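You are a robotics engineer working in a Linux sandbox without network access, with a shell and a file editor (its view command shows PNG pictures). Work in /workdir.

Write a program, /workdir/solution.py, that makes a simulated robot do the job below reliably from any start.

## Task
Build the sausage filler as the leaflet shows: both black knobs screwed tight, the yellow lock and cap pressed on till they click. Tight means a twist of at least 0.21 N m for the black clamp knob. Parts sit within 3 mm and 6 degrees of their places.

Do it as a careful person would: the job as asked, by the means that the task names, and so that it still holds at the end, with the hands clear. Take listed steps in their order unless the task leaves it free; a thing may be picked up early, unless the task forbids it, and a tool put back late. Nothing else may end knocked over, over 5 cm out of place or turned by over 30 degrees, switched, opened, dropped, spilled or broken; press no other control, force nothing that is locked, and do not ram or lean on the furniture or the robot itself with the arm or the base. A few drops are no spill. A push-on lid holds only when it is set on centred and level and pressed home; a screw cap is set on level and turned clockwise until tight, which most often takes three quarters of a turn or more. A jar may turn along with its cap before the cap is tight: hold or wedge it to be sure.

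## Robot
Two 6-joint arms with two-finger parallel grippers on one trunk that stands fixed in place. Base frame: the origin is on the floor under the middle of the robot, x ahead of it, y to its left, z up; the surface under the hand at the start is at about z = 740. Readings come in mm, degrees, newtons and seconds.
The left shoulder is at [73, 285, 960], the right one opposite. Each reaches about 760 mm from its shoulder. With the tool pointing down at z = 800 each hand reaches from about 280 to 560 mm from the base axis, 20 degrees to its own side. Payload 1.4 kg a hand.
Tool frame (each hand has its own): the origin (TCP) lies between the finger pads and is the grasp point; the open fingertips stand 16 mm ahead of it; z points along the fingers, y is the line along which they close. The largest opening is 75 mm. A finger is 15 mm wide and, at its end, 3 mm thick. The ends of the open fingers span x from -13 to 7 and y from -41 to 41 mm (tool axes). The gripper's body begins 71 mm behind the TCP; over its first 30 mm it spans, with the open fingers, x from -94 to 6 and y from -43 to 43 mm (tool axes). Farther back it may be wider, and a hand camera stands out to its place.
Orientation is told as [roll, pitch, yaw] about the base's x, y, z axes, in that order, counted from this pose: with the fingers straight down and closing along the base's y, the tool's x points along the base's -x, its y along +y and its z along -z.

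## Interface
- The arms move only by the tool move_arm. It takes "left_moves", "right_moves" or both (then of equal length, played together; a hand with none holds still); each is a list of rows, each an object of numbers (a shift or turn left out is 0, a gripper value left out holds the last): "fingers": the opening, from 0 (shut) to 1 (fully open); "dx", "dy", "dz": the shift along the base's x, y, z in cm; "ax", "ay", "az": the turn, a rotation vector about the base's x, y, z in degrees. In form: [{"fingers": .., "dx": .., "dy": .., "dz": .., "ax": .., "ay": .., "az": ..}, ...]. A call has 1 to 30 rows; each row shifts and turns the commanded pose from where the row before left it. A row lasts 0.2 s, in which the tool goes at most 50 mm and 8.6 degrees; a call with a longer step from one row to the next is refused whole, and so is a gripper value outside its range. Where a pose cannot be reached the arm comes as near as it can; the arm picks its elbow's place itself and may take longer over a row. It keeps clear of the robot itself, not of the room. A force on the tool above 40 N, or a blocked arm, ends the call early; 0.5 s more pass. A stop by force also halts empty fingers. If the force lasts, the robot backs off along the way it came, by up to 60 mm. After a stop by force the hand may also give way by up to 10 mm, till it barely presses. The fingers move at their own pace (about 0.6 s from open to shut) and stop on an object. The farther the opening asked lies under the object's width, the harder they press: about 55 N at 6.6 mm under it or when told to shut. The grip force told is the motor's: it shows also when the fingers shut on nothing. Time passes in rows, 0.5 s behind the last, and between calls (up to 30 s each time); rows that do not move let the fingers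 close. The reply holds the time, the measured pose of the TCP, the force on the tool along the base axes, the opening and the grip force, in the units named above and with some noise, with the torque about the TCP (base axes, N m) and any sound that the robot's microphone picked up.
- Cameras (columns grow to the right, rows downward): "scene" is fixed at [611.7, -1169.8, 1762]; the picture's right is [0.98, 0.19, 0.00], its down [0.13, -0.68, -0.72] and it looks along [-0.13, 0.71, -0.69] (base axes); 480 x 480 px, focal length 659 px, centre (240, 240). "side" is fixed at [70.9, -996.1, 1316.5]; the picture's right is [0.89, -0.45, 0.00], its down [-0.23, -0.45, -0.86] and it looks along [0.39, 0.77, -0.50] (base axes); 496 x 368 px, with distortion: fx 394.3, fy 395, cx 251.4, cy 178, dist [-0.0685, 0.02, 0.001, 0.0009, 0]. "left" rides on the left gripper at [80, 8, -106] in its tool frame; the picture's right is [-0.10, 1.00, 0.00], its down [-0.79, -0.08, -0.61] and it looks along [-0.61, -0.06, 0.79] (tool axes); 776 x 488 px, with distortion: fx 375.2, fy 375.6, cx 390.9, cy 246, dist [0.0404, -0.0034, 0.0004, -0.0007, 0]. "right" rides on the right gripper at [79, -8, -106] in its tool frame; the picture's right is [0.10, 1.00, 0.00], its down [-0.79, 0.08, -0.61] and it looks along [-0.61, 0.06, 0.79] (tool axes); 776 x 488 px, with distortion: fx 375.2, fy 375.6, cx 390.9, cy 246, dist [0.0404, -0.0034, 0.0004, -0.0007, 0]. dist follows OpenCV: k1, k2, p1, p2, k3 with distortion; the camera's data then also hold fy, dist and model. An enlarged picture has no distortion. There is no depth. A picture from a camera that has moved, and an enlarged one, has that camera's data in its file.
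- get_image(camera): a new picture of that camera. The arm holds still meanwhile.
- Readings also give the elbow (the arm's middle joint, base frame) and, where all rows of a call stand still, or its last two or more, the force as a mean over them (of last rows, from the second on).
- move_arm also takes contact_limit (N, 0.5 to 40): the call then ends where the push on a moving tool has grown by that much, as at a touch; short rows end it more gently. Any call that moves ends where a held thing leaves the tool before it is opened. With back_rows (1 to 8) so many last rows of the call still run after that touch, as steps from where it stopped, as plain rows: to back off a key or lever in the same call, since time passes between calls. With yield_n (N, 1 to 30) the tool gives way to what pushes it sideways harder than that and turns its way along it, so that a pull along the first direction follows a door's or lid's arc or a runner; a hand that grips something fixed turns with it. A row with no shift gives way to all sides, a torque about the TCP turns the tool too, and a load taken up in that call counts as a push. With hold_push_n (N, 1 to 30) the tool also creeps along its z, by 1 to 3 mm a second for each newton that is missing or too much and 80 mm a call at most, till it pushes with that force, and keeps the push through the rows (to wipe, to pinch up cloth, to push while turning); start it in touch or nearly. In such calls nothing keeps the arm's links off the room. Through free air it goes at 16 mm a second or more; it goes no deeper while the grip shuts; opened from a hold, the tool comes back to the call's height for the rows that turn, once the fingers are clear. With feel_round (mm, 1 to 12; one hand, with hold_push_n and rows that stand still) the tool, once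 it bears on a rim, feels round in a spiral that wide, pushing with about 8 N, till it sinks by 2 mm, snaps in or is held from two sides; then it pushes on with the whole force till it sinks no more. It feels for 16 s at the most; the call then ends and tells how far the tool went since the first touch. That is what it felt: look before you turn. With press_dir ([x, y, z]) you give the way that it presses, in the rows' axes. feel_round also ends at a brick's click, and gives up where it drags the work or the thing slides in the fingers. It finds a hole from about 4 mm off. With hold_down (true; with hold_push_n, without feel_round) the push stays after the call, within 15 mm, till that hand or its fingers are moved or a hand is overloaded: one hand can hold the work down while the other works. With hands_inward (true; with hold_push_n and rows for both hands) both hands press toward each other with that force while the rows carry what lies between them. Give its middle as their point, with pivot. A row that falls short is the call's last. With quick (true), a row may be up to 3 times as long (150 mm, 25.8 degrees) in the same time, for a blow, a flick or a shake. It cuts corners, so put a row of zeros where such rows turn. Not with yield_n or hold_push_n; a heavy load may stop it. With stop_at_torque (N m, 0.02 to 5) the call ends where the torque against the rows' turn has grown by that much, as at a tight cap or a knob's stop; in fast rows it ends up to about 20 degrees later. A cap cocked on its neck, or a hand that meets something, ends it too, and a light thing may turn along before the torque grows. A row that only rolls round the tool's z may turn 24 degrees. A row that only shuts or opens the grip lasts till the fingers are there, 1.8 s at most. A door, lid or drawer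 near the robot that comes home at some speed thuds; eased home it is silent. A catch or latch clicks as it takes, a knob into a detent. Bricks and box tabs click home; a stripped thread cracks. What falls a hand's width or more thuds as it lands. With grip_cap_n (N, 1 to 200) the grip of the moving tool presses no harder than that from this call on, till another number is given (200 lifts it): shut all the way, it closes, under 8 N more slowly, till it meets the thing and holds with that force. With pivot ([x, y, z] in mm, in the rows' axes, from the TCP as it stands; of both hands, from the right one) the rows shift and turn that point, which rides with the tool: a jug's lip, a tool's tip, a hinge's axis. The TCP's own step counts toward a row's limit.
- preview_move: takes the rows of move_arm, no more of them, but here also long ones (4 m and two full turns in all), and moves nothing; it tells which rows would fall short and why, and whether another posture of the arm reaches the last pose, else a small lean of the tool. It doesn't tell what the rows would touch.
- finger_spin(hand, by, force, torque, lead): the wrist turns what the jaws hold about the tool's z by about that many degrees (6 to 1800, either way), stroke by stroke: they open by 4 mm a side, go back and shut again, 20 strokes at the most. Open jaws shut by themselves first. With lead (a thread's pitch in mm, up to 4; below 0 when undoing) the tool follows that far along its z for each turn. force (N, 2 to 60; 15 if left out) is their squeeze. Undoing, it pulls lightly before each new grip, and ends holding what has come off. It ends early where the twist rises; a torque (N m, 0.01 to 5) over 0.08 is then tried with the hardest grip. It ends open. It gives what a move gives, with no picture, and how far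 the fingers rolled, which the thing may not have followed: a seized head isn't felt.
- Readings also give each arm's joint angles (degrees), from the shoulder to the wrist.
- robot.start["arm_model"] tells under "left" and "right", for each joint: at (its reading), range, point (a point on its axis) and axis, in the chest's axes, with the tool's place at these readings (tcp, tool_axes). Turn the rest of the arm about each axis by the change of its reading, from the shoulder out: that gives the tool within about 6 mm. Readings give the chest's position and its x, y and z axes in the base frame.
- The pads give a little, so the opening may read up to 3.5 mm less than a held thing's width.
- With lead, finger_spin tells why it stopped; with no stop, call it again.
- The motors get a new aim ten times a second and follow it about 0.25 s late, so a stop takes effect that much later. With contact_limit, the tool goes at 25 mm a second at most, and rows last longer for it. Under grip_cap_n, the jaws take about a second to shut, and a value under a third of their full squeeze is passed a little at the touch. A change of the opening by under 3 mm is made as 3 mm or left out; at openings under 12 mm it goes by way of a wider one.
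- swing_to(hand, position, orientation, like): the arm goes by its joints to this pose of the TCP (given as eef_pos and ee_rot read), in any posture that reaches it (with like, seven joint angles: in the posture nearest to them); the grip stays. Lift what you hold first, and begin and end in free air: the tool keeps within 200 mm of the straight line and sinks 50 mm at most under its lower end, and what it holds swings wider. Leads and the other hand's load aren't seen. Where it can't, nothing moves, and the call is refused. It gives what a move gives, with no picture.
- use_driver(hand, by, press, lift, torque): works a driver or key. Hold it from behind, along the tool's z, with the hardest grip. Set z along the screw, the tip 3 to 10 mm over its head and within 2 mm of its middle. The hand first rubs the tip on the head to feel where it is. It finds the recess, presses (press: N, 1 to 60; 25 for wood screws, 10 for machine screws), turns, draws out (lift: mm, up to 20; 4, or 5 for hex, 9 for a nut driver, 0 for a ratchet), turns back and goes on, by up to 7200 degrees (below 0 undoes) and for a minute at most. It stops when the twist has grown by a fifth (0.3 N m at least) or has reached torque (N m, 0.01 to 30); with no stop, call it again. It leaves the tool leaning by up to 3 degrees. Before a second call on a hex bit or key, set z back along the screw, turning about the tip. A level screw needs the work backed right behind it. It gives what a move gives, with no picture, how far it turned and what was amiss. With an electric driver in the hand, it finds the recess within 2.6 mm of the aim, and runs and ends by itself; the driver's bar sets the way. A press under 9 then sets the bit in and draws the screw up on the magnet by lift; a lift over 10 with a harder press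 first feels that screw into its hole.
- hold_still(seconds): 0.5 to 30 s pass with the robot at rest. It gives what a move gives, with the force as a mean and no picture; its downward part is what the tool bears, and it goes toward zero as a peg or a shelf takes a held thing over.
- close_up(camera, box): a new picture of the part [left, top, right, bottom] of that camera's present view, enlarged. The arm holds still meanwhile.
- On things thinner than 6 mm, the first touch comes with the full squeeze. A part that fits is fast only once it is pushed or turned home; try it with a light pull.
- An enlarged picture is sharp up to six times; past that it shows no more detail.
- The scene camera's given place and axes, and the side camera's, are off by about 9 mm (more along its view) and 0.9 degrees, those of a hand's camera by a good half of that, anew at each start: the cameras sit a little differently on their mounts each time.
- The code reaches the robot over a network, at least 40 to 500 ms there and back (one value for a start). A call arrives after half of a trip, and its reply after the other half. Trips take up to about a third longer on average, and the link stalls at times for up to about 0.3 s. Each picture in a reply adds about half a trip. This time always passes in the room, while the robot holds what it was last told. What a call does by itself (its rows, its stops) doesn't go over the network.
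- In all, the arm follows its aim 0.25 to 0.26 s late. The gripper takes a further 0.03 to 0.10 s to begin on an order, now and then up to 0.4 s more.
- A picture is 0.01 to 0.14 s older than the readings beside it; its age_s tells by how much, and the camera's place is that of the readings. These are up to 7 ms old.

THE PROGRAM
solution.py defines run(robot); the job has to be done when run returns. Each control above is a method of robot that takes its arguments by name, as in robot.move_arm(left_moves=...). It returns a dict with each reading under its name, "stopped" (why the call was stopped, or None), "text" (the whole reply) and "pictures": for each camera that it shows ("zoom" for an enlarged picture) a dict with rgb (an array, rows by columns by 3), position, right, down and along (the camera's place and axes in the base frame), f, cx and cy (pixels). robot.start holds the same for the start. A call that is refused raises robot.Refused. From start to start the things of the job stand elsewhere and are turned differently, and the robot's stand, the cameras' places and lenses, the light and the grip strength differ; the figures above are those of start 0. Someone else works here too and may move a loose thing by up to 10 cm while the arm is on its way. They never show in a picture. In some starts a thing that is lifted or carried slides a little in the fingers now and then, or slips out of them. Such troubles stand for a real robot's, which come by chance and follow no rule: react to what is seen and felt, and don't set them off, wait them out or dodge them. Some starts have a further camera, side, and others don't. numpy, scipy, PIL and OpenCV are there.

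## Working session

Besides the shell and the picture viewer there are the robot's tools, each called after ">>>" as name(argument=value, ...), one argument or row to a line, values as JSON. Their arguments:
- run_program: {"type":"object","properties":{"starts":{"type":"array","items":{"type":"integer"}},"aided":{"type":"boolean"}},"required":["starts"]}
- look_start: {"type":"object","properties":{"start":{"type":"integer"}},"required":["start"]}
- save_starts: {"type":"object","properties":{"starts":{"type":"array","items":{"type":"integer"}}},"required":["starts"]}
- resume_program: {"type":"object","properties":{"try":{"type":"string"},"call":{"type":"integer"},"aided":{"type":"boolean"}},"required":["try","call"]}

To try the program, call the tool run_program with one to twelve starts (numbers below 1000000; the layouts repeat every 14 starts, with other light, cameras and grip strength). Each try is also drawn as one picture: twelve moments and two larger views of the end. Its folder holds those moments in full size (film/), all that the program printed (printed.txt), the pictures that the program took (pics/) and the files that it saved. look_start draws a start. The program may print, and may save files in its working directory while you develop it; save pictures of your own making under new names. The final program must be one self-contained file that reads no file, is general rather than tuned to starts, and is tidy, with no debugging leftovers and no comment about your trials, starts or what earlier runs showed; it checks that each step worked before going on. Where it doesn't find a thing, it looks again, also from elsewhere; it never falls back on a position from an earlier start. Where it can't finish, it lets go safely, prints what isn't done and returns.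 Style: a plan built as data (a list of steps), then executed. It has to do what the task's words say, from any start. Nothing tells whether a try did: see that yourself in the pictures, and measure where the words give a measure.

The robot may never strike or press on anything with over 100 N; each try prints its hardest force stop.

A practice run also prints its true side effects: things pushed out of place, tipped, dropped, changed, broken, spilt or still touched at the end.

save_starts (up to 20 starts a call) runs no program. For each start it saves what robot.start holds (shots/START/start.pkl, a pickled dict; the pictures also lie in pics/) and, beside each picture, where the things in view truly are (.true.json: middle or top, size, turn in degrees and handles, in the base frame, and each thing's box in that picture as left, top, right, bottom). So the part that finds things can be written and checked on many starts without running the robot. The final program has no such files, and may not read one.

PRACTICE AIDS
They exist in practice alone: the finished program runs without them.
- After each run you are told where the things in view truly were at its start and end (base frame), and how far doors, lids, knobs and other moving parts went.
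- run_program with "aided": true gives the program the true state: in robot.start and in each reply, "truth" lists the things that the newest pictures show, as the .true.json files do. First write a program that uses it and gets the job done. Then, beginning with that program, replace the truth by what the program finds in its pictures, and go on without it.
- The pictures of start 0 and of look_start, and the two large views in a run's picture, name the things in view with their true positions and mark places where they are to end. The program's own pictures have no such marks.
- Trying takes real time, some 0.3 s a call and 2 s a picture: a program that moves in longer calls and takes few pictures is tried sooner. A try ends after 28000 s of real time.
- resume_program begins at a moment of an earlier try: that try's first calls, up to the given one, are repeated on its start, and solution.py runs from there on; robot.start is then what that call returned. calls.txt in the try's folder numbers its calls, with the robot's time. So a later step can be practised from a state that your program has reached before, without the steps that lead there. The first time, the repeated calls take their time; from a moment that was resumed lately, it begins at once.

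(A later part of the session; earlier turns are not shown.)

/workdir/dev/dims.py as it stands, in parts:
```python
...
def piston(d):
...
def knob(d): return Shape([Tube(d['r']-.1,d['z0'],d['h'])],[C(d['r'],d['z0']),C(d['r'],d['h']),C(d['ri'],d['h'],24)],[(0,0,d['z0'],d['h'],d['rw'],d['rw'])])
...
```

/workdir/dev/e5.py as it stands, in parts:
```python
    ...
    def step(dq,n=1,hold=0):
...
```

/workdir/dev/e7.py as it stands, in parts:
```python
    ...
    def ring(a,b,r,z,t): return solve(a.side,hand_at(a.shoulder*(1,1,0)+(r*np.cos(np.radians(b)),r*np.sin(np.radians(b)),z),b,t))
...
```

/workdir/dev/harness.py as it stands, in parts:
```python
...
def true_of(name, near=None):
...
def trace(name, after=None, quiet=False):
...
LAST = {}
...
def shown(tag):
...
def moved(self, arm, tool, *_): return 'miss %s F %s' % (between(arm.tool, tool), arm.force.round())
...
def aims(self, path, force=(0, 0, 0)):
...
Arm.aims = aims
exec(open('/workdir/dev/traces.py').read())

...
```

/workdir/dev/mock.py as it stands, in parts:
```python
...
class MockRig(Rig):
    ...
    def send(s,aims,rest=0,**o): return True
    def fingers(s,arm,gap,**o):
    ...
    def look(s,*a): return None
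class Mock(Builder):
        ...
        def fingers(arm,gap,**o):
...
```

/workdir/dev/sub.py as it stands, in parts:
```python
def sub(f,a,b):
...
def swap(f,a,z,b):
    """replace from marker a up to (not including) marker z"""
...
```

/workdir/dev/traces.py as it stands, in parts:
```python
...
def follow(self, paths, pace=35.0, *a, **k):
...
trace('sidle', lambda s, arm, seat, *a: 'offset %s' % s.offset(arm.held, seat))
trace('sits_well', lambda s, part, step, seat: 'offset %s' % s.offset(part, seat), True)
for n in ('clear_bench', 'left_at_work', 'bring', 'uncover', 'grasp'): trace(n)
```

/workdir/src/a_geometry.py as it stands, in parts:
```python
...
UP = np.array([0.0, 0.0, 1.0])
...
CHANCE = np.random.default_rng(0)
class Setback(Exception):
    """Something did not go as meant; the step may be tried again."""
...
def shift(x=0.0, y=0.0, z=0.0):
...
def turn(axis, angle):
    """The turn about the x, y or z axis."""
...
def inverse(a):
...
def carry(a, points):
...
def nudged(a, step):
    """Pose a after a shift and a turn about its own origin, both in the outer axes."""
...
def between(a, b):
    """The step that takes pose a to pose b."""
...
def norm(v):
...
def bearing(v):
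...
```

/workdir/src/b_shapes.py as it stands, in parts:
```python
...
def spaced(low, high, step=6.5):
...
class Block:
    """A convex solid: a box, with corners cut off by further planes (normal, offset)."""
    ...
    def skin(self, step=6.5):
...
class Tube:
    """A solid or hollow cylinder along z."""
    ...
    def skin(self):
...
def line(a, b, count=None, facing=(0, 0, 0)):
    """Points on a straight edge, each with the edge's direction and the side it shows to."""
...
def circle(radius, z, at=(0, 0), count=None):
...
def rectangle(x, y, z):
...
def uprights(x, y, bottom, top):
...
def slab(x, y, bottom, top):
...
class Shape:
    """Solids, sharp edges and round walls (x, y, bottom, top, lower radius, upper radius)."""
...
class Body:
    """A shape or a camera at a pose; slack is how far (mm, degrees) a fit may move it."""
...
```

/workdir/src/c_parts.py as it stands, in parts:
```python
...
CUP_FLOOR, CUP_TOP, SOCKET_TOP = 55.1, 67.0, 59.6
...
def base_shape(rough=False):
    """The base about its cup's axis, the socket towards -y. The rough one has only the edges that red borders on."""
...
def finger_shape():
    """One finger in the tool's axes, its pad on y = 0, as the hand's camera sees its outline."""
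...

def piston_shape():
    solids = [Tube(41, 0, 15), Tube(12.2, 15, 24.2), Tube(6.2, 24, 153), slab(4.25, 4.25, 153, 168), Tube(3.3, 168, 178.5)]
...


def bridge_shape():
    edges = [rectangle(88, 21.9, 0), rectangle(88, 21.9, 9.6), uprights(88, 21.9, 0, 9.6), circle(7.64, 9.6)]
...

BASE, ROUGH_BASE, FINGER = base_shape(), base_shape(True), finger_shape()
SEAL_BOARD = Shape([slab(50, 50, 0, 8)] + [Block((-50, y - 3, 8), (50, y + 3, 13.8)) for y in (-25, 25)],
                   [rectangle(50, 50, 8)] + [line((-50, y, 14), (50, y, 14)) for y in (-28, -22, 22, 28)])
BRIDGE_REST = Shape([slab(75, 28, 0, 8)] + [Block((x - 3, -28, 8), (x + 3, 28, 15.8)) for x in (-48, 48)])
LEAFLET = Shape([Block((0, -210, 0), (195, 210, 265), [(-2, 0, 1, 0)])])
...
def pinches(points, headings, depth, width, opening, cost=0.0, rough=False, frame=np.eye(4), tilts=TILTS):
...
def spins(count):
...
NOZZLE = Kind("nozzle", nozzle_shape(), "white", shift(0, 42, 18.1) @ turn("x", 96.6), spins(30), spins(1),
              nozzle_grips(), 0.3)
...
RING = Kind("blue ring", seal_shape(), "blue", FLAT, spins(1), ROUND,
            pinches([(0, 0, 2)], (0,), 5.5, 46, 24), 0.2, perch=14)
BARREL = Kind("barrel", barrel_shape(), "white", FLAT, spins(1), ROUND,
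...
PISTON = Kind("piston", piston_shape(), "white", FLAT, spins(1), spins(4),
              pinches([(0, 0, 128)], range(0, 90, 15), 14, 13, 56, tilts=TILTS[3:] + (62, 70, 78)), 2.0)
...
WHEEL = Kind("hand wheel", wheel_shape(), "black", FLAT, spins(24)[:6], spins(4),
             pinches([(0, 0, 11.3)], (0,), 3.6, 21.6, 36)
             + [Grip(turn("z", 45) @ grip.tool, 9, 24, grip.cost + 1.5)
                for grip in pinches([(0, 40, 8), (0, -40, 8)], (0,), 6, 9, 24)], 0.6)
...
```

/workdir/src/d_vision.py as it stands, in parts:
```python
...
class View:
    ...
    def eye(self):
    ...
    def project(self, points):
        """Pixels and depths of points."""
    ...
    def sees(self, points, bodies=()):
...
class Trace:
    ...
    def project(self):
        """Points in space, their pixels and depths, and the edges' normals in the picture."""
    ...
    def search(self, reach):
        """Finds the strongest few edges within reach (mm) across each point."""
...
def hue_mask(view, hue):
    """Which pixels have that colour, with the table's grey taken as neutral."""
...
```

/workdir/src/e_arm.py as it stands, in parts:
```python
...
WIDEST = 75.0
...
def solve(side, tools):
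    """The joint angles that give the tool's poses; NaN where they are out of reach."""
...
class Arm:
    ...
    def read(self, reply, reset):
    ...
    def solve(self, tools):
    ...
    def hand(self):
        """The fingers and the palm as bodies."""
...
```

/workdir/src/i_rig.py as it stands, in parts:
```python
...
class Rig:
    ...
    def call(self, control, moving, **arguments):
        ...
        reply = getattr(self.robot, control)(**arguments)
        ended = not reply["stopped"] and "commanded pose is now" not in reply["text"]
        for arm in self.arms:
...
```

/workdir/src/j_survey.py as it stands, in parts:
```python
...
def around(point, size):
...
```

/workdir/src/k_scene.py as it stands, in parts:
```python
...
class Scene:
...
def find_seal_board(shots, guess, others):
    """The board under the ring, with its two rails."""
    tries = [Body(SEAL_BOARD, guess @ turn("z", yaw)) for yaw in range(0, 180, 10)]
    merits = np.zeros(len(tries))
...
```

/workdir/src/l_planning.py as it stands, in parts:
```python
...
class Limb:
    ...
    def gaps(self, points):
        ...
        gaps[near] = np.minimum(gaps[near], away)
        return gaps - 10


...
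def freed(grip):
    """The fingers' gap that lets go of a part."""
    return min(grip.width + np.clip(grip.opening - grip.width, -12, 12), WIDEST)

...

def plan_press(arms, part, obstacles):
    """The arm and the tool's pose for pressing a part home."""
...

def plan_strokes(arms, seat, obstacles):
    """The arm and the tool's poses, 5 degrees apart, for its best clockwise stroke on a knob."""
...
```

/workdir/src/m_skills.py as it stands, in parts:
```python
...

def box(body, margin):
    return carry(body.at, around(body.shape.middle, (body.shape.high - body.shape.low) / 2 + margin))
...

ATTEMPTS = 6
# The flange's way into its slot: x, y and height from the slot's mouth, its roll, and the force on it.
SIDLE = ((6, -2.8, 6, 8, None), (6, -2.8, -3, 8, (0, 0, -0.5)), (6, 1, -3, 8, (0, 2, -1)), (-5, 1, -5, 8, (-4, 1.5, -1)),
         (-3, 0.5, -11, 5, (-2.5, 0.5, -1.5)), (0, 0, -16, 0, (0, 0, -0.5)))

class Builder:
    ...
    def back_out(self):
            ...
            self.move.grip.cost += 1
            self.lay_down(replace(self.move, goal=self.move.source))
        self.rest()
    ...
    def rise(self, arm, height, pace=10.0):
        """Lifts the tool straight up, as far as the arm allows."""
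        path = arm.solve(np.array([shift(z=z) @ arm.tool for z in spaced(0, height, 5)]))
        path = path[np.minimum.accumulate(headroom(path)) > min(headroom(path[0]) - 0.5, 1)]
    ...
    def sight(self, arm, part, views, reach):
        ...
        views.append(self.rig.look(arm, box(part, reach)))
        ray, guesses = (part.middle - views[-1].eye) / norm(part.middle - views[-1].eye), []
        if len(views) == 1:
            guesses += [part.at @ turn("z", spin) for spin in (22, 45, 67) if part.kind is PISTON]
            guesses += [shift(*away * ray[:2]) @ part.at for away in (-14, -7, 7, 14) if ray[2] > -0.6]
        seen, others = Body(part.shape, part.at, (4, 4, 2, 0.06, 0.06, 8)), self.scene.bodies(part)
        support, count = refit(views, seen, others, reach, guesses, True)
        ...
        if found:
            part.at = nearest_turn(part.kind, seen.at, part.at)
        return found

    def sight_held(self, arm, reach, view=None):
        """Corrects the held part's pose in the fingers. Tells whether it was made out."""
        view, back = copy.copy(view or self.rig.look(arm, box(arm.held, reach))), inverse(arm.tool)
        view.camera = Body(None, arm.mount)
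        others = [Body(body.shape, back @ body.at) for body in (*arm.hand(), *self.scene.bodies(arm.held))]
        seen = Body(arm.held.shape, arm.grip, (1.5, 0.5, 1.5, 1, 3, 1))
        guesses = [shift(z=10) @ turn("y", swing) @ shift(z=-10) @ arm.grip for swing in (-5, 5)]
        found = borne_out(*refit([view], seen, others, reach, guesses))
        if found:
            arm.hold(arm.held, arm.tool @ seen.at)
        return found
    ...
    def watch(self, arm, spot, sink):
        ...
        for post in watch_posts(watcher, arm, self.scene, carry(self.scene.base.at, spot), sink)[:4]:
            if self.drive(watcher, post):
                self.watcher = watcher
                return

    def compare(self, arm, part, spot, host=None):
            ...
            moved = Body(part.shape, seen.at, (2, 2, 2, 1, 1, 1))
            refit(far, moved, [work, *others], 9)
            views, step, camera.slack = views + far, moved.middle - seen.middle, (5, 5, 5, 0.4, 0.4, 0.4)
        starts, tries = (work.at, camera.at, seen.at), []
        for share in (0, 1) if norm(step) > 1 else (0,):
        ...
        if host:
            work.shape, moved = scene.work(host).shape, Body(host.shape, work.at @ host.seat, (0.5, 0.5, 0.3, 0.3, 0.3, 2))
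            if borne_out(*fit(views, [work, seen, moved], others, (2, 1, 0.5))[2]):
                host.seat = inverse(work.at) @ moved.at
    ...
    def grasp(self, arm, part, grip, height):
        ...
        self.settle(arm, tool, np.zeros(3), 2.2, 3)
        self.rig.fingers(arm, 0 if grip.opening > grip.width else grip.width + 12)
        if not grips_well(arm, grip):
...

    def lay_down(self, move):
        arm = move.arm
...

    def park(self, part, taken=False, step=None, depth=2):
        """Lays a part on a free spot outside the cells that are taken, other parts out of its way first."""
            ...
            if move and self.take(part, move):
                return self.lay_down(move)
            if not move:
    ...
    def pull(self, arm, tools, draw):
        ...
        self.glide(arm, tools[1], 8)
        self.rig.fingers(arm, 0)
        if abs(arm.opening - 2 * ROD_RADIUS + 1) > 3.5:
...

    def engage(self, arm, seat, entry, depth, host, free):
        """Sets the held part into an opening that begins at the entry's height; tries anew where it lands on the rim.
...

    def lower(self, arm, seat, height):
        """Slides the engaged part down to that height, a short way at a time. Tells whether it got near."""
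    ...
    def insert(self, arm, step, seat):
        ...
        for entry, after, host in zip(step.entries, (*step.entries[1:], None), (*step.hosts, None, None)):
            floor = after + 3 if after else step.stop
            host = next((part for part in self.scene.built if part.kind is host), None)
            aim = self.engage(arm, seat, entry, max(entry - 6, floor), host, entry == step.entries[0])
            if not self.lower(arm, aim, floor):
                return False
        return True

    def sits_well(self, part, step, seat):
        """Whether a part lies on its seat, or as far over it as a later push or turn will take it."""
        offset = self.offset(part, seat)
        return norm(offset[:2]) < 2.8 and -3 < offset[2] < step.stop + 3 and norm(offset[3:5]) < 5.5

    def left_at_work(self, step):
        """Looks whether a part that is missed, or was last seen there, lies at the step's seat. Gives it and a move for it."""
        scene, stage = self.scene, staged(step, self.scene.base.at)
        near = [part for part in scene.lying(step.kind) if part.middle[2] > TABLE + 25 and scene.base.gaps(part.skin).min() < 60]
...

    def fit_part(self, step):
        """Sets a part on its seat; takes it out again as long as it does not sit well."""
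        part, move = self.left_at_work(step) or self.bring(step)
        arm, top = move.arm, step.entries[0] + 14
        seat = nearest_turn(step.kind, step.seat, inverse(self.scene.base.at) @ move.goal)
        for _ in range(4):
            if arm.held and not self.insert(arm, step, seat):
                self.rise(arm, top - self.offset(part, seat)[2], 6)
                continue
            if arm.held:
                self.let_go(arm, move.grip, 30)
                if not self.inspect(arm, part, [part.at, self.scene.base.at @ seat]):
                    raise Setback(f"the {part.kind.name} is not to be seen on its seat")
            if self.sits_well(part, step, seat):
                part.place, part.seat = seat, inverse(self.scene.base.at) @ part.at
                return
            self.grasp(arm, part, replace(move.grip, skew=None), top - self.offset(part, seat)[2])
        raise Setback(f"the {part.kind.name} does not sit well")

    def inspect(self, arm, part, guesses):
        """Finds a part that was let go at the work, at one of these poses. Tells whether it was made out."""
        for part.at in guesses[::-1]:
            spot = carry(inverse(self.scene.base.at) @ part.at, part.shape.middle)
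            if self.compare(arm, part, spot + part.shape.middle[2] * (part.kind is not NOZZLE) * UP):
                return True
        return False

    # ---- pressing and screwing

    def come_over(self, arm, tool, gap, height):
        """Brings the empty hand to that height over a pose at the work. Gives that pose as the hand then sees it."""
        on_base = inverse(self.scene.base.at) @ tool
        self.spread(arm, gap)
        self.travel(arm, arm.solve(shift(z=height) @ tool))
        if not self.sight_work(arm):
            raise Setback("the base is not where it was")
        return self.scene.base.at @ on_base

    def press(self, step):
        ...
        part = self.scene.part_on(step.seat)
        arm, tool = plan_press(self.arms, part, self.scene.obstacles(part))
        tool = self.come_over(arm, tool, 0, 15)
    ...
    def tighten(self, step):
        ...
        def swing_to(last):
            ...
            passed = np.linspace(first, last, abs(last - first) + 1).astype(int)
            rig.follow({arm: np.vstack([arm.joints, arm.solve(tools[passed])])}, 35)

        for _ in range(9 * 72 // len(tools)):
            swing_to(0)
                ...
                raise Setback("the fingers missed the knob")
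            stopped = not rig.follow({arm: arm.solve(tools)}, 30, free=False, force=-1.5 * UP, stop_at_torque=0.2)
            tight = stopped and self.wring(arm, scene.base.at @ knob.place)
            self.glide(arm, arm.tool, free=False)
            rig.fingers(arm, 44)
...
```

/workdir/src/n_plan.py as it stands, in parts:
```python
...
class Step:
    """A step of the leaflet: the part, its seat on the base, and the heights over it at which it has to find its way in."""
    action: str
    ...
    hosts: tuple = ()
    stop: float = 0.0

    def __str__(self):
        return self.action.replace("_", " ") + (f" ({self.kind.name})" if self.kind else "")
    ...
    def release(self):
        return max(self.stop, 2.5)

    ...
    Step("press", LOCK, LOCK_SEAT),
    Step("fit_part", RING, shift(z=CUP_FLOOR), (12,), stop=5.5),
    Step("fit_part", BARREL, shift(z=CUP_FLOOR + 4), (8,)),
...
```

View /tmp/m.png

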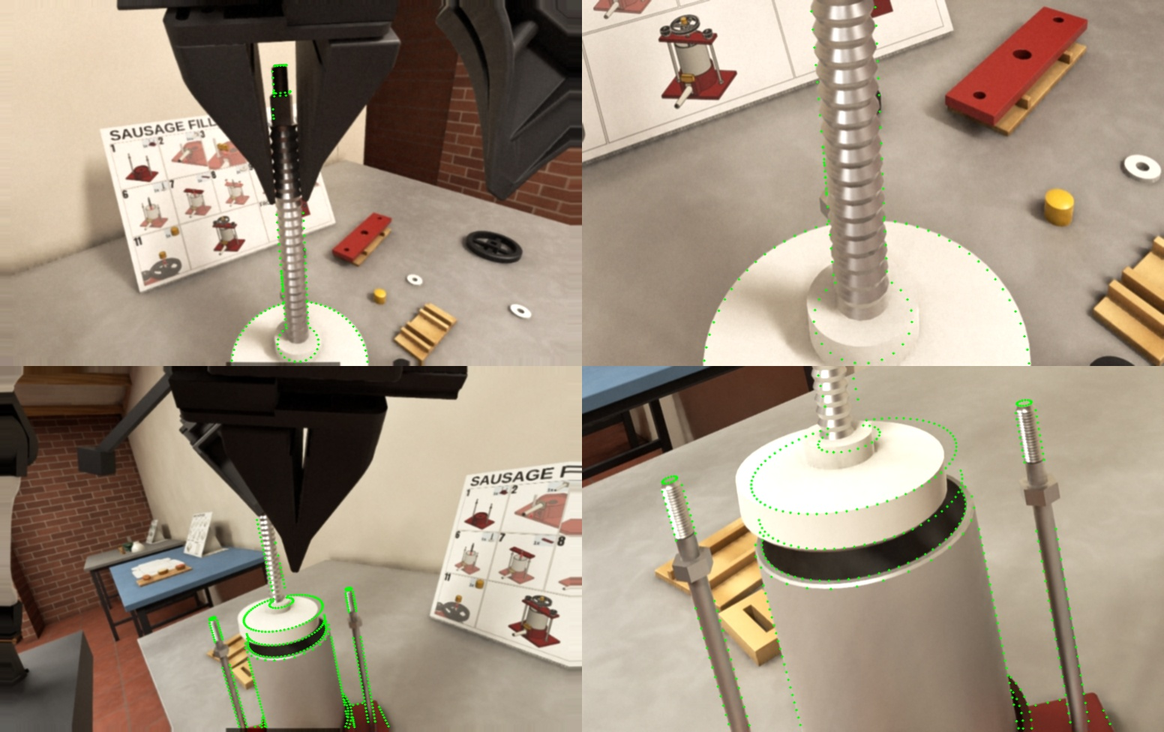

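```bash
cd /workdir && grep -n "spaced" src/a_geometry.py src/b_shapes.py | head -3; cat > /tmp/e1.py <<'EOF'
exec(open('/workdir/dev/sub.py').read())
# rig
sub('src/i_rig.py', '''ended = not reply["stopped"] and "commanded pose is now" not in reply["text"]''',
    '''ended = not reply["stopped"] and not re.search("commanded pose is now|out of reach", reply["text"])''')
sub('src/l_planning.py', "        return gaps - 10\n", "        return gaps - 28\n")
# ring
sub('src/c_parts.py', '''SEAL_BOARD = Shape([slab(50, 50, 0, 8)] + [Block((-50, y - 3, 8), (50, y + 3, 13.8)) for y in (-25, 25)],
                   [rectangle(50, 50, 8)] + [line((-50, y, 14), (50, y, 14)) for y in (-28, -22, 22, 28)])
''', '''SEAL_BOARD = Shape([slab(50, 50, 0, 8)], [rectangle(50, 50, 8)])
''')
sub('src/c_parts.py', "pinches([(0, 0, 2)], (0,), 5.5, 46, 24), 0.2, perch=14)", "pinches([(0, 36.5, 2), (0, -36.5, 2)], (0,), 4.2, 18, 32), 0.2, perch=14)")
sub('src/k_scene.py', '''"""The board under the ring, with its two rails."""
    tries = [Body(SEAL_BOARD, guess @ turn("z", yaw)) for yaw in range(0, 180, 10)]''', '''"""The square board under the ring."""
    tries = [Body(SEAL_BOARD, guess @ turn("z", yaw)) for yaw in range(0, 90, 10)]''')
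sub('src/l_planning.py', "return min(grip.width + np.clip(grip.opening - grip.width, -12, 12), WIDEST)", "return min(grip.width + 12, grip.opening, WIDEST)")
sub('src/m_skills.py', "self.rig.fingers(arm, 0 if grip.opening > grip.width else grip.width + 12)", "self.rig.fingers(arm, 0)")
sub('src/n_plan.py', '''    stop: float = 0.0
''', '''    stop: float = 0.0
    drop: float = 0.0
''')
sub('src/n_plan.py', "return max(self.stop, 2.5)", "return max(self.stop + self.drop, 2.5)")
sub('src/n_plan.py', '''    """A step of the leaflet: the part, its seat on the base, and the heights over it at which it has to find its way in."""''',
'''    """A step of the leaflet: a part and its seat on the base.

    Heights over the seat: where the part has to find its way into an opening (which a host may have), where it
    stops till it is pressed or screwed home, and how far it drops when the fingers cannot follow it down.
    """''')
sub('src/n_plan.py', "shift(z=CUP_FLOOR), (12,), stop=5.5)", "shift(z=CUP_FLOOR), (15.5,), drop=15.5)")
# piston's square
swap('src/c_parts.py', "def piston_shape():", "def bridge_shape", '''def piston_shape(whole=True):
    """The piston, or only its spindle's square end and pin."""
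    solids = [Tube(6.2, 24, 153), slab(4.25, 4.25, 153, 168), Tube(3.3, 168, 178.5)]
    edges = [circle(2.4, 179.2, count=12), rectangle(4.46, 4.46, 167.9), rectangle(3.46, 3.46, 168.9), uprights(4.46, 4.46, 154, 167.9)]
    walls = [(0, 0, 169, 178, 3.45, 3.45)]
    if whole:
        solids += [Tube(41, 0, 15), Tube(12.2, 15, 24.2)]
        edges += [circle(41.1, 15), circle(41.1, 1.5), circle(12.4, 24.3, count=24)]
        walls.append((0, 0, 27, 150, 6.55, 6.55))
    return Shape(solids, edges, walls)


''')
sub('src/c_parts.py', "BASE, ROUGH_BASE, FINGER = base_shape(), base_shape(True), finger_shape()", "BASE, ROUGH_BASE, SPINDLE_END, FINGER = base_shape(), base_shape(True), piston_shape(False), finger_shape()")
f='src/m_skills.py'
sub(f, '''            part.at = nearest_turn(part.kind, seen.at, part.at)
        return found

    def sight_held''', '''            part.at = nearest_turn(part.kind, seen.at, part.at)
        if found and part.kind is PISTON:
            self.sight_square(arm, part)
        return found

    def sight_square(self, arm, piston):
        """Corrects the piston's turn by a close look at its spindle's square end."""
        view = self.rig.look(arm, carry(piston.at, around((0, 0, 165), (12, 12, 18))))
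        tries = [Body(SPINDLE_END, piston.at @ turn("z", spin), (2, 2, 2, 0.1, 0.1, 5)) for spin in range(-45, 45, 15)]
        best = max(tries, key=lambda end: refit([view], end, arm.hand(), 5)[0])
        piston.at = piston.at @ turn("z", bearing((inverse(piston.at) @ best.at)[:, 0]))

    def sight_held''')
sub(f, '''        if len(views) == 1:
            guesses += [part.at @ turn("z", spin) for spin in (22, 45, 67) if part.kind is PISTON]
            guesses += [shift(*away * ray[:2]) @ part.at for away in (-14, -7, 7, 14) if ray[2] > -0.6]
''', '')
sub(f, '''        ray, guesses = (part.middle - views[-1].eye) / norm(part.middle - views[-1].eye), []
''', '''        ray = (part.middle - views[-1].eye) / norm(part.middle - views[-1].eye)
        guesses = [shift(*away * ray[:2]) @ part.at for away in (-14, -7, 7, 14) if len(views) == 1 and ray[2] > -0.6]
''')
sub(f, '''        guesses = [shift(z=10) @ turn("y", swing) @ shift(z=-10) @ arm.grip for swing in (-5, 5)]
        found = borne_out(*refit([view], seen, others, reach, guesses))''', '''        found = borne_out(*refit([view], seen, others, reach, PIVOTS @ arm.grip))''')
sub(f, '''            refit(far, moved, [work, *others], 9)
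            views, step, camera.slack = views + far, moved.middle - seen.middle, (5, 5, 5, 0.4, 0.4, 0.4)
''', '''            pivoted = arm.tool @ PIVOTS @ inverse(arm.tool) @ seen.at
            refit(far, moved, [work, *others], 9, pivoted if part is arm.held and part.shape.reach > 40 else ())
            views, step, camera.slack = views + far, moved.middle - seen.middle, (5, 5, 5, 0.4, 0.4, 0.4)
            seen.at = shift(*-step) @ moved.at if norm(between(seen.at, moved.at)[3:5]) > 2.5 else seen.at
''')
sub(f, '''ATTEMPTS = 6
''', '''ATTEMPTS = 6
# How a part may swing about the pads that hold it.
PIVOTS = np.array([shift(z=10) @ turn("y", swing) @ shift(z=-10) for swing in (-10, -5, 5, 10)])
''')
sub(f, '''            work.shape, moved = scene.work(host).shape, Body(host.shape, work.at @ host.seat, (0.5, 0.5, 0.3, 0.3, 0.3, 2))
''', '''            upright = work.at @ nudged(host.place, between(host.place, host.seat) * (0, 0, 0, 0, 0, 1))
            work.shape, moved = scene.work(host).shape, Body(host.shape, upright, (0.4, 0.4, 0.3, 0.2, 0.2, 3))
''')
sub(f, '''            if self.drive(watcher, post):
                self.watcher = watcher
                return
''', '''            with contextlib.suppress(Setback):
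                if self.drive(watcher, post):
                    self.watcher = watcher
                    return
''')
swap(f, "    def lay_down(self, move):", "    def park(", '''    def lay_down(self, move, hold):
        """Sets the held part down at the move's goal, with the tool at that pose on it."""
        arm, part, self.move = move.arm, move.arm.held, move
        self.travel(arm, arm.solve(shift(z=HOVER) @ move.goal @ hold))
        self.rise(arm, carry(move.goal, part.shape.skin)[:, 2].min() - 2 - part.skin[:, 2].min(), 6)
        self.let_go(arm, move.grip, HOVER)
        part.stance = move.goal
        part.lay(part.at)
        if not self.sight(arm, part, [], 16):
            raise Setback(f"the {part.kind.name} is not where it was laid")
        part.lay(part.at)

''')
sub(f, "return self.lay_down(move)", "return self.lay_down(move, move.grip.tool)")
sub(f, "self.lay_down(replace(self.move, goal=self.move.source))", "self.lay_down(replace(self.move, goal=self.move.source), self.move.grip.approach)")
sub(f, '"""Lifts the tool straight up, as far as the arm allows."""', '"""Moves the tool straight up, or down, as far as the arm allows."""')
sub(f, "for z in spaced(0, height, 5)]))", "for z in np.linspace(0, height, int(abs(height) / 5) + 2)]))")
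swap(f, "    def engage(self", "    def lower(", '''    def stir(self, arm, seat):
        """Leads the held part round in a small spiral while it bears lightly on a rim."""
        ways = np.linspace(0.3, 1, 26)[:, None] * spins(9)[np.arange(26) % 9, :3, 0]
        ways[-1] = 0
        tool = self.tool_for(arm, seat, self.offset(arm.held, seat)[2] - 1)
        path = arm.solve(np.array([shift(*1.5 * way) @ tool for way in ways]))
        self.rig.send({arm: arm.aims(path, 1.8 * ways - 2.5 * UP)}, 3)

    def engage(self, arm, seat, entry, depth, host, free):
        """Sets the held part into an opening that begins at the entry's height; tries anew where it lands on the rim.

        Gives the seat, moved to where the host has the opening.
        """
        part, spot, aim = arm.held, seat[:3, 3] + entry * UP, seat
        inside, play = max(entry - 3.5, depth + 1.5), 4 if depth < entry else 1.3
        for attempt in range(14):
            self.hover(arm, aim, entry, 2.0, free)
            if not self.compare(arm, part, spot, host) and not self.compare(arm, part, spot):
                raise Setback(f"the {part.kind.name} cannot be made out over the base")
            change = host.seat @ inverse(host.place) if host else np.eye(4)
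            aim = nudged(seat, (*(carry(change, spot) - spot)[:2], 0, 0, 0, bearing(change[:, 0]) * (part.kind is WHEEL)))
            if part.kind is not NOZZLE or not self.sidle(arm, aim, entry, attempt):
                scatter = CHANCE.normal(0, min(0.12 * attempt, 0.7) * (depth < entry), 2)
                self.hover(arm, shift(*scatter) @ aim, entry, 0.6, free)
                self.dip(arm, aim, depth)
                if self.offset(part, aim)[2] > inside and depth < entry:
                    self.stir(arm, aim)
                if self.offset(part, aim)[2] > inside:
                    self.dip(arm, aim, depth)
            offset = self.offset(part, aim)
            if offset[2] < inside and norm(offset[:2]) < play:
                return aim
            self.dip(arm, aim, entry + 5)
        raise Setback(f"the {part.kind.name} does not go in")

''')
sub(f, "floor = after + 3 if after else step.stop\n", "floor = after + 3 if after else step.stop + step.drop\n")
sub(f, '''            if not self.lower(arm, aim, floor):
                return False
        return True
''', '''            if not self.lower(arm, aim, floor):
                return False
        if step.kind is WHEEL:
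            self.square_up(arm, seat, host)
        return True

    def square_up(self, arm, seat, piston):
        """Turns the wheel to and fro by its play on the spindle, so that both end square to the base."""
        for yaw in (6, -6, 0):
            self.glide(arm, self.tool_for(arm, seat @ turn("z", yaw), 1), 8, free=False)
        piston.seat = piston.place
''')
swap(f, "    def fit_part(self, step):", "    def inspect(", '''    def fit_part(self, step):
        """Sets a part on its seat, and mends that as long as it does not sit well."""
        part, move = self.left_at_work(step) or self.bring(step)
        arm, top = move.arm, step.entries[0] + 14
        seat = nearest_turn(step.kind, step.seat, inverse(self.scene.base.at) @ move.goal)
        for _ in range(4):
            if arm.held and not self.insert(arm, step, seat):
                self.rise(arm, top - self.offset(part, seat)[2], 6)
                continue
            if arm.held:
                self.let_go(arm, move.grip, 30)
            if not self.inspect(arm, part, [part.at, self.scene.base.at @ seat]):
                raise Setback(f"the {part.kind.name} is not to be seen on its seat")
            offset = self.offset(part, seat)
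            if sits_well(offset, step):
                part.place, part.seat = seat, nudged(seat, offset * (0, 0, step.stop > 0, 0, 0, part.kind is PISTON))
                return
            if step.kind is RING:
                arm = self.tamp(part, seat)
            else:
                self.grasp(arm, part, replace(move.grip, skew=None), top - offset[2])
        raise Setback(f"the {part.kind.name} does not sit well")

    def tamp(self, ring, seat):
        """Strokes the high side of a ring that hangs on the cup's rim inwards and down. Gives the arm that did it."""
        outward = max(spins(16)[:, :3, 0], key=lambda way: -way @ ring.at[:3, 2])
        top = carry(self.scene.base.at, seat[:3, 3]) + 36 * outward + 4 * UP
        arm, tool = plan_press(self.arms, top, self.scene.obstacles(ring))
        tool = self.come_over(arm, tool, 0, 30)
        self.glide(arm, tool, 4, free=False, force=-2 * UP)
        self.glide(arm, shift(*-4 * outward) @ tool, 2, free=False, force=-4 * (UP + outward))
        self.glide(arm, arm.tool, free=False)
        self.rise(arm, 45)
        self.watch(arm, seat[:3, 3], 0)
        return arm

''')
swap(f, "    def sits_well(self", "    def left_at_work(", "")
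sub(f, '''def box(body, margin):''', '''def sits_well(offset, step):
    """Whether a part that far from its seat lies on it, or only as far over it as a later push or turn will take it."""
    return norm(offset[:2]) < 2.8 and -3 < offset[2] < step.stop + 3 and norm(offset[3:5]) < (3 if step.drop else 5.5)


def box(body, margin):''')
sub(f, "plan_press(self.arms, part, self.scene.obstacles(part))", "plan_press(self.arms, carry(part.at, (0, 0, part.shape.high[2])), self.scene.obstacles(part))")
swap('src/l_planning.py', "def plan_press(", "def plan_strokes", '''def plan_press(arms, top, obstacles):
    """The arm and the tool's pose for pressing down on a point."""
    tools = press_poses(top)
    options = [(cost, arm, tool) for arm in arms for cost, tool in zip(press_costs(arm, tools), tools) if np.isfinite(cost)]
    for _, arm, tool in sorted(options, key=lambda option: option[0]):
        if has_room(arm, tool, 0, 15, obstacles):
            return arm, tool
    raise Setback("no hand has the room to press")


''')
sub(f, "rig.follow({arm: np.vstack([arm.joints, arm.solve(tools[passed])])}, 35)", "rig.follow({arm: np.vstack([arm.joints, arm.solve(tools[passed])])}, 48)")
sub(f, "range(9 * 72 // len(tools))", "range(13 * 72 // len(tools))")
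sub(f, '''            stopped = not rig.follow({arm: arm.solve(tools)}, 30, free=False, force=-1.5 * UP, stop_at_torque=0.2)
            tight = stopped and self.wring(arm, scene.base.at @ knob.place)
''', '''            rig.follow({arm: arm.solve(tools[:3])}, 30, 1, free=False, force=-1.5 * UP)
            loose = arm.torque[2] < 0.3 and rig.follow({arm: arm.solve(tools[2:])}, 44, 1, free=False, force=-1.5 * UP,
                                                       stop_at_torque=0.22)
            tight = (not loose or arm.torque[2] > 0.3) and self.wring(arm, scene.base.at @ knob.place)
''')
EOF
python3 /tmp/e1.py && python3 - <<'EOF'
exec(open('/workdir/dev/sub.py').read())
sub('dev/traces.py', "trace('sits_well', lambda s, part, step, seat: 'offset %s' % s.offset(part, seat), True)\n", '''trace('stir', lambda s, arm, seat: 'offset %s F %s' % (s.offset(arm.held, seat), arm.force.round()), True)
trace('tamp'); trace('square_up')
trace('sight_square', lambda s, arm, part: shown('square') + ' yaw %.1f true %s' % (bearing(part.at[:, 0]) % 90, true_of('piston')['yaw'] % 90), True)
def hue_report(s, arm, part, *a):
    out = []
    for v in LAST['fit'][0]:
        mask = hue_mask(v, part.kind.hue); skin = part.skin[:300]; others = [*arm.hand(), *s.scene.bodies()]
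        px = v.project(skin[v.sees(skin, others)])[0].astype(int)
        out.append('%.2f/%d' % (mask[px[:, 1], px[:, 0]].mean() if len(px) else 0, len(px)))
    return 'hue ' + ' '.join(out)
trace('inspect', hue_report, True)
''')
EOF
sed -n 1,200p dev/mock.py | grep -n "sight\|def \|Builder" | head -50; cat dev/mk.sh
```

```text
src/b_shapes.py:3:def spaced(low, high, step=6.5):
src/b_shapes.py:22:        grid = np.stack(np.meshgrid(*map(spaced, self.low, self.high, [step] * 3)), -1).reshape(-1, 3)
src/b_shapes.py:50:        hoops = [(r, z) for r in spaced(self.bore, self.radius) for z in spaced(self.low[2], self.high[2])
8:    def __init__(s,arms): s.arms,s.robot,s.clicked,s.rows,s.width=arms,R,False,0,0
9:    def put(s,arm,q):
12:    def follow(s,paths,pace=35.,rest=3,free=True,force=(0,0,0),**o):
19:    def regain(s,arm): arm.astray=False
20:    def send(s,aims,rest=0,**o): return True
21:    def fingers(s,arm,gap,**o):
23:    def look(s,*a): return None
24:class Mock(Builder):
25:    def __init__(s,arms,scene): s.rig=MockRig(arms); s.arms,s.scene,s.watcher,s.move,s.out=arms,scene,None,None,[]; s.rig.width=None; s.troubles=(Setback,)
26:    def survey(s,step): pass
27:    def look_round(s): pass
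28:    def sight(s,*a): return True
29:    def sight_held(s,*a): return True
30:    def sight_work(s,*a): return True
31:    def compare(s,*a,**k): return True
32:    def left_at_work(s,*a): return None
33:    def overlook(s,arm):
36:    def note(s,t):
39:    def take(s,part,move):
41:        def fingers(arm,gap,**o):
45:        try: return Builder.take(s,part,move)
47:    def lay_down(s,move): s.note('park %s(%s %.1f)'%(move.arm.held.kind.name.split()[-1],move.arm.name[0],move.cost)); Builder.lay_down(s,move)
48:    def insert(s,arm,step,seat):
49:        m=s.move; s.note('%s %s%.0f>%.0f c%.1f'%(step.kind.name.split()[-1],arm.name[0],180-lean(m.source@m.grip.tool),180-lean(m.goal@m.grip.tool),m.cost)); r=Builder.insert(s,arm,step,seat)
52:    def pull(s,arm,tools,draw):
53:        s.note('pull %s %.0f'%(arm.name[0],norm((tools[-2]-tools[1])[:3,3]))); s.spread(arm,34); s.rig.width=7; Builder.pull(s,arm,tools,draw)
54:    def come_over(s,arm,*a):
55:        r=Builder.come_over(s,arm,*a); return r
56:    def tighten(s,step):
61:        def fingers(arm,gap,**o):
65:        try: Builder.tighten(s,step)
68:def print(*a,**k):
73:def scatter_parts(S,rng):
75:    def fits(b,others,lim):
#!/bin/bash
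# mk.sh [-q] args...: mock on two cores
cd /workdir; export OMP_NUM_THREADS=1 OPENBLAS_NUM_THREADS=1; F=""; if [ "$1" = -q ]; then F=-q; shift; fi
printf '%s\n' "$@" | xargs -P 2 -I{} python3 dev/mock.py $F {} 2>&1 | sort -n -s
```

```bash
cd /workdir; ls; wc -l src/*.py; cat build.sh; cat dev/mk.sh; cat dev/mock.py
```

```text
__pycache__
build.sh
dev
mont.py
pics
runs
shots
solution.py
src
start0
truth.py
    98 src/a_geometry.py
   173 src/b_shapes.py
   249 src/c_parts.py
   242 src/d_vision.py
   229 src/e_arm.py
    95 src/f_calibration.py
    82 src/i_rig.py
   108 src/j_survey.py
   262 src/k_scene.py
   520 src/l_planning.py
   719 src/m_skills.py
    59 src/n_plan.py
  2836 total
#!/bin/bash
# build.sh            -> final program;  build.sh dev/xN.py [try call] -> harness with that experiment
cd /workdir
if [ -z "$1" ]; then cat src/*.py > solution.py; else
  cat src/*.py dev/harness.py $1 > solution.py
  if [ -n "$2" ]; then echo "RESUME = ('$2', $3)" >> solution.py; else echo "RESUME = None" >> solution.py; fi
fi
python3 -m py_compile solution.py && wc -l solution.py
#!/bin/bash
# mk.sh [-q] args...: mock on two cores
cd /workdir; export OMP_NUM_THREADS=1 OPENBLAS_NUM_THREADS=1; F=""; if [ "$1" = -q ]; then F=-q; shift; fi
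printf '%s\n' "$@" | xargs -P 2 -I{} python3 dev/mock.py $F {} 2>&1 | sort -n -s
# kinematic mock: python3 dev/mock.py [-v] layout[:seed] ...   (seed>0 scatters some parts)
exec(open('dev/off.py').read()); exec(open('dev/pick.py').read()); exec(open('dev/top.py').read())
import traceback
ATTEMPTS=2; V='-v' in sys.argv
class R: 
    class Refused(Exception): pass
class MockRig(Rig):
    def __init__(s,arms): s.arms,s.robot,s.clicked,s.rows,s.width=arms,R,False,0,0
    def put(s,arm,q):
        arm.sensed=arm.reading=q-arm.offsets; arm.aim=arm.sensed.copy(); arm.force=np.zeros(3); arm.torque=np.array([0,0,.5])
        if arm.held: arm.held.at=arm.tool@arm.grip
    def follow(s,paths,pace=35.,rest=3,free=True,force=(0,0,0),**o):
        for arm,p in paths.items():
            assert np.isfinite(p).all(),'nan path'
            s.rows+=len(paced([arm.side],[p],pace)[0])+rest+3; s.put(arm,p[-1])
        if norm(force)>14: s.clicked=True
        if 'stop_at_torque' in o: s.strokes=getattr(s,'strokes',0)+1; return s.strokes%3>0
        return True
    def regain(s,arm): arm.astray=False
    def send(s,aims,rest=0,**o): return True
    def fingers(s,arm,gap,**o):
        s.rows+=6; arm.opening=gap if s.width is None else s.width; s.width=None; return True
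    def look(s,*a): return None
class Mock(Builder):
    def __init__(s,arms,scene): s.rig=MockRig(arms); s.arms,s.scene,s.watcher,s.move,s.out=arms,scene,None,None,[]; s.rig.width=None; s.troubles=(Setback,)
    def survey(s,step): pass
    def look_round(s): pass
    def sight(s,*a): return True
    def sight_held(s,*a): return True
    def sight_work(s,*a): return True
    def compare(s,*a,**k): return True
    def left_at_work(s,*a): return None
    def overlook(s,arm):
        s.scene.move_base(s.scene.base.at@nudged(np.eye(4),NOISE.normal(0,(5,5,0,0,0,4)))); s.note('@(%.0f,%.0f|%.0f)'%(*s.scene.base.at[:2,3],bearing(s.scene.base.at[:,0])))
        s.rig.put(arm,rest_posture(arm))
    def note(s,t):
        s.out.append(t)
        if V: print('   ',t,'cpu %.1f'%time.process_time(),flush=True)
    def take(s,part,move):
        f=s.rig.fingers; g=move.grip
        def fingers(arm,gap,**o):
            if gap==0 or (g.opening<g.width and gap==g.width+12): s.rig.width=g.width-1.5
            return f(arm,gap,**o)
        s.spread(move.arm,g.opening); s.rig.fingers=fingers
        try: return Builder.take(s,part,move)
        finally: del s.rig.fingers
    def lay_down(s,move): s.note('park %s(%s %.1f)'%(move.arm.held.kind.name.split()[-1],move.arm.name[0],move.cost)); Builder.lay_down(s,move)
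    def insert(s,arm,step,seat):
        m=s.move; s.note('%s %s%.0f>%.0f c%.1f'%(step.kind.name.split()[-1],arm.name[0],180-lean(m.source@m.grip.tool),180-lean(m.goal@m.grip.tool),m.cost)); r=Builder.insert(s,arm,step,seat)
        if not s.watcher: s.note('NOWATCH')
        return r
    def pull(s,arm,tools,draw):
        s.note('pull %s %.0f'%(arm.name[0],norm((tools[-2]-tools[1])[:3,3]))); s.spread(arm,34); s.rig.width=7; Builder.pull(s,arm,tools,draw)
    def come_over(s,arm,*a):
        r=Builder.come_over(s,arm,*a); return r
    def tighten(s,step):
        f=s.rig.fingers; knob=s.scene.part_on(step.seat)
        arm,tools=plan_strokes(s.arms,s.scene.base.at@knob.place,s.scene.obstacles(knob)); s.note('turn %s%d'%(arm.name[0],5*len(tools))); s.spread(arm,46)
        for a in s.arms:
            if a is not arm: s.spread(a,0)
        def fingers(arm,gap,**o):
            if gap==0: s.rig.width=28.5
            return f(arm,gap,**o)
        s.rig.fingers=fingers
        try: Builder.tighten(s,step)
        finally: del s.rig.fingers
_print=print
def print(*a,**k):
    if a and str(a[0]).startswith('Setback'):
        B.note('!!'+str(a[0])[8:].upper())
        if V: traceback.print_exc(limit=-3)
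    else: _print(*a,**k)
def scatter_parts(S,rng):
    # a new layout in the same room: the base and the loose parts anywhere on the table within reach
    def fits(b,others,lim):
        r=min(norm(b.middle[:2]-(60,300*s)) for s in (1,-1))
        return r<lim and b.middle[0]>200 and on_map(S.room,b.skin).min()>12 and all(not (footprint(b,14)&footprint(o,0)).any() for o in others)
    done=[p for p in S.parts if p.kind.perch]
    for b in [S.base]+[p for p in S.parts if not p.kind.perch]:
        at=b.at.copy()
        for k in range(3000):
            d=shift(*(at[:2,3]+rng.normal(0,60+k/10,2)))@turn('z',rng.uniform(0,360)); b.at=d@shift(*-at[:2,3])@at
            if fits(b,done,640 if b is S.base else 690) and (b is not S.base or b.middle[0]>370): break
        done.append(b)
for arg in [a for a in sys.argv[1:] if a[0]!='-']:
    st,seed=map(int,(arg+':0').split(':')[:2]); CHANCE=np.random.default_rng(seed); NOISE=np.random.default_rng(seed+1)
    arms,S=undump(f'dev/scene{st}.pkl'); t0=time.process_time(); costs=[(g,g.cost) for k in KINDS for g in k.grips]
    for p in S.parts:
        p.place=p.seat=None; p.stance=lying(p.kind,p.kind.perch)[0]; p.shape=p.kind.shape; p.lay(p.at)
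    if st==5: S.lying(WASHER)[1].at[:2,3]=(640,-335)
    S.wood=S.boards.away<0; S.boards=Boards(S.wood&~np.any([footprint(p,26) for p in S.loose if on_map(S.wood,p.skin).mean()>.15],0))
    if seed: scatter_parts(S,NOISE)
    S.planned=None
    B=Mock(arms,S); ims=[topview(S,scale=.5,title=arg)]
    for a in arms: a.held=None; a.astray=False; a.opening=0; a.lag=USUAL_LAG.copy(); B.rig.put(a,rest_posture(a))
    ok=True
    for k,step in enumerate(PLAN):
        if not B.do(step): ok=False; break
        if step.action=='place_base': ims.append(topview(S,scale=.5))
    if not ok: dump((arms,S,k),f'/tmp/fail_{st}_{seed}.pkl')
    ims.append(topview(S,scale=.5)); sheet(ims,1,f'/tmp/mock_{st}_{seed}.png')
    out=[t for i,t in enumerate(B.out) if i==0 or t!=B.out[i-1]]
    if '-q' in sys.argv: out=[t for t in out if t.startswith(('!!','NOW','@'))]+['%d parks'%sum(t.startswith('park') for t in out)]
    print(arg,'OK' if ok else 'FAIL %s'%step,'cpu %.0f sim %.0f:'%(time.process_time()-t0,B.rig.rows*.2),', '.join(out),flush=True)
    for g,c in costs: g.cost=c
```

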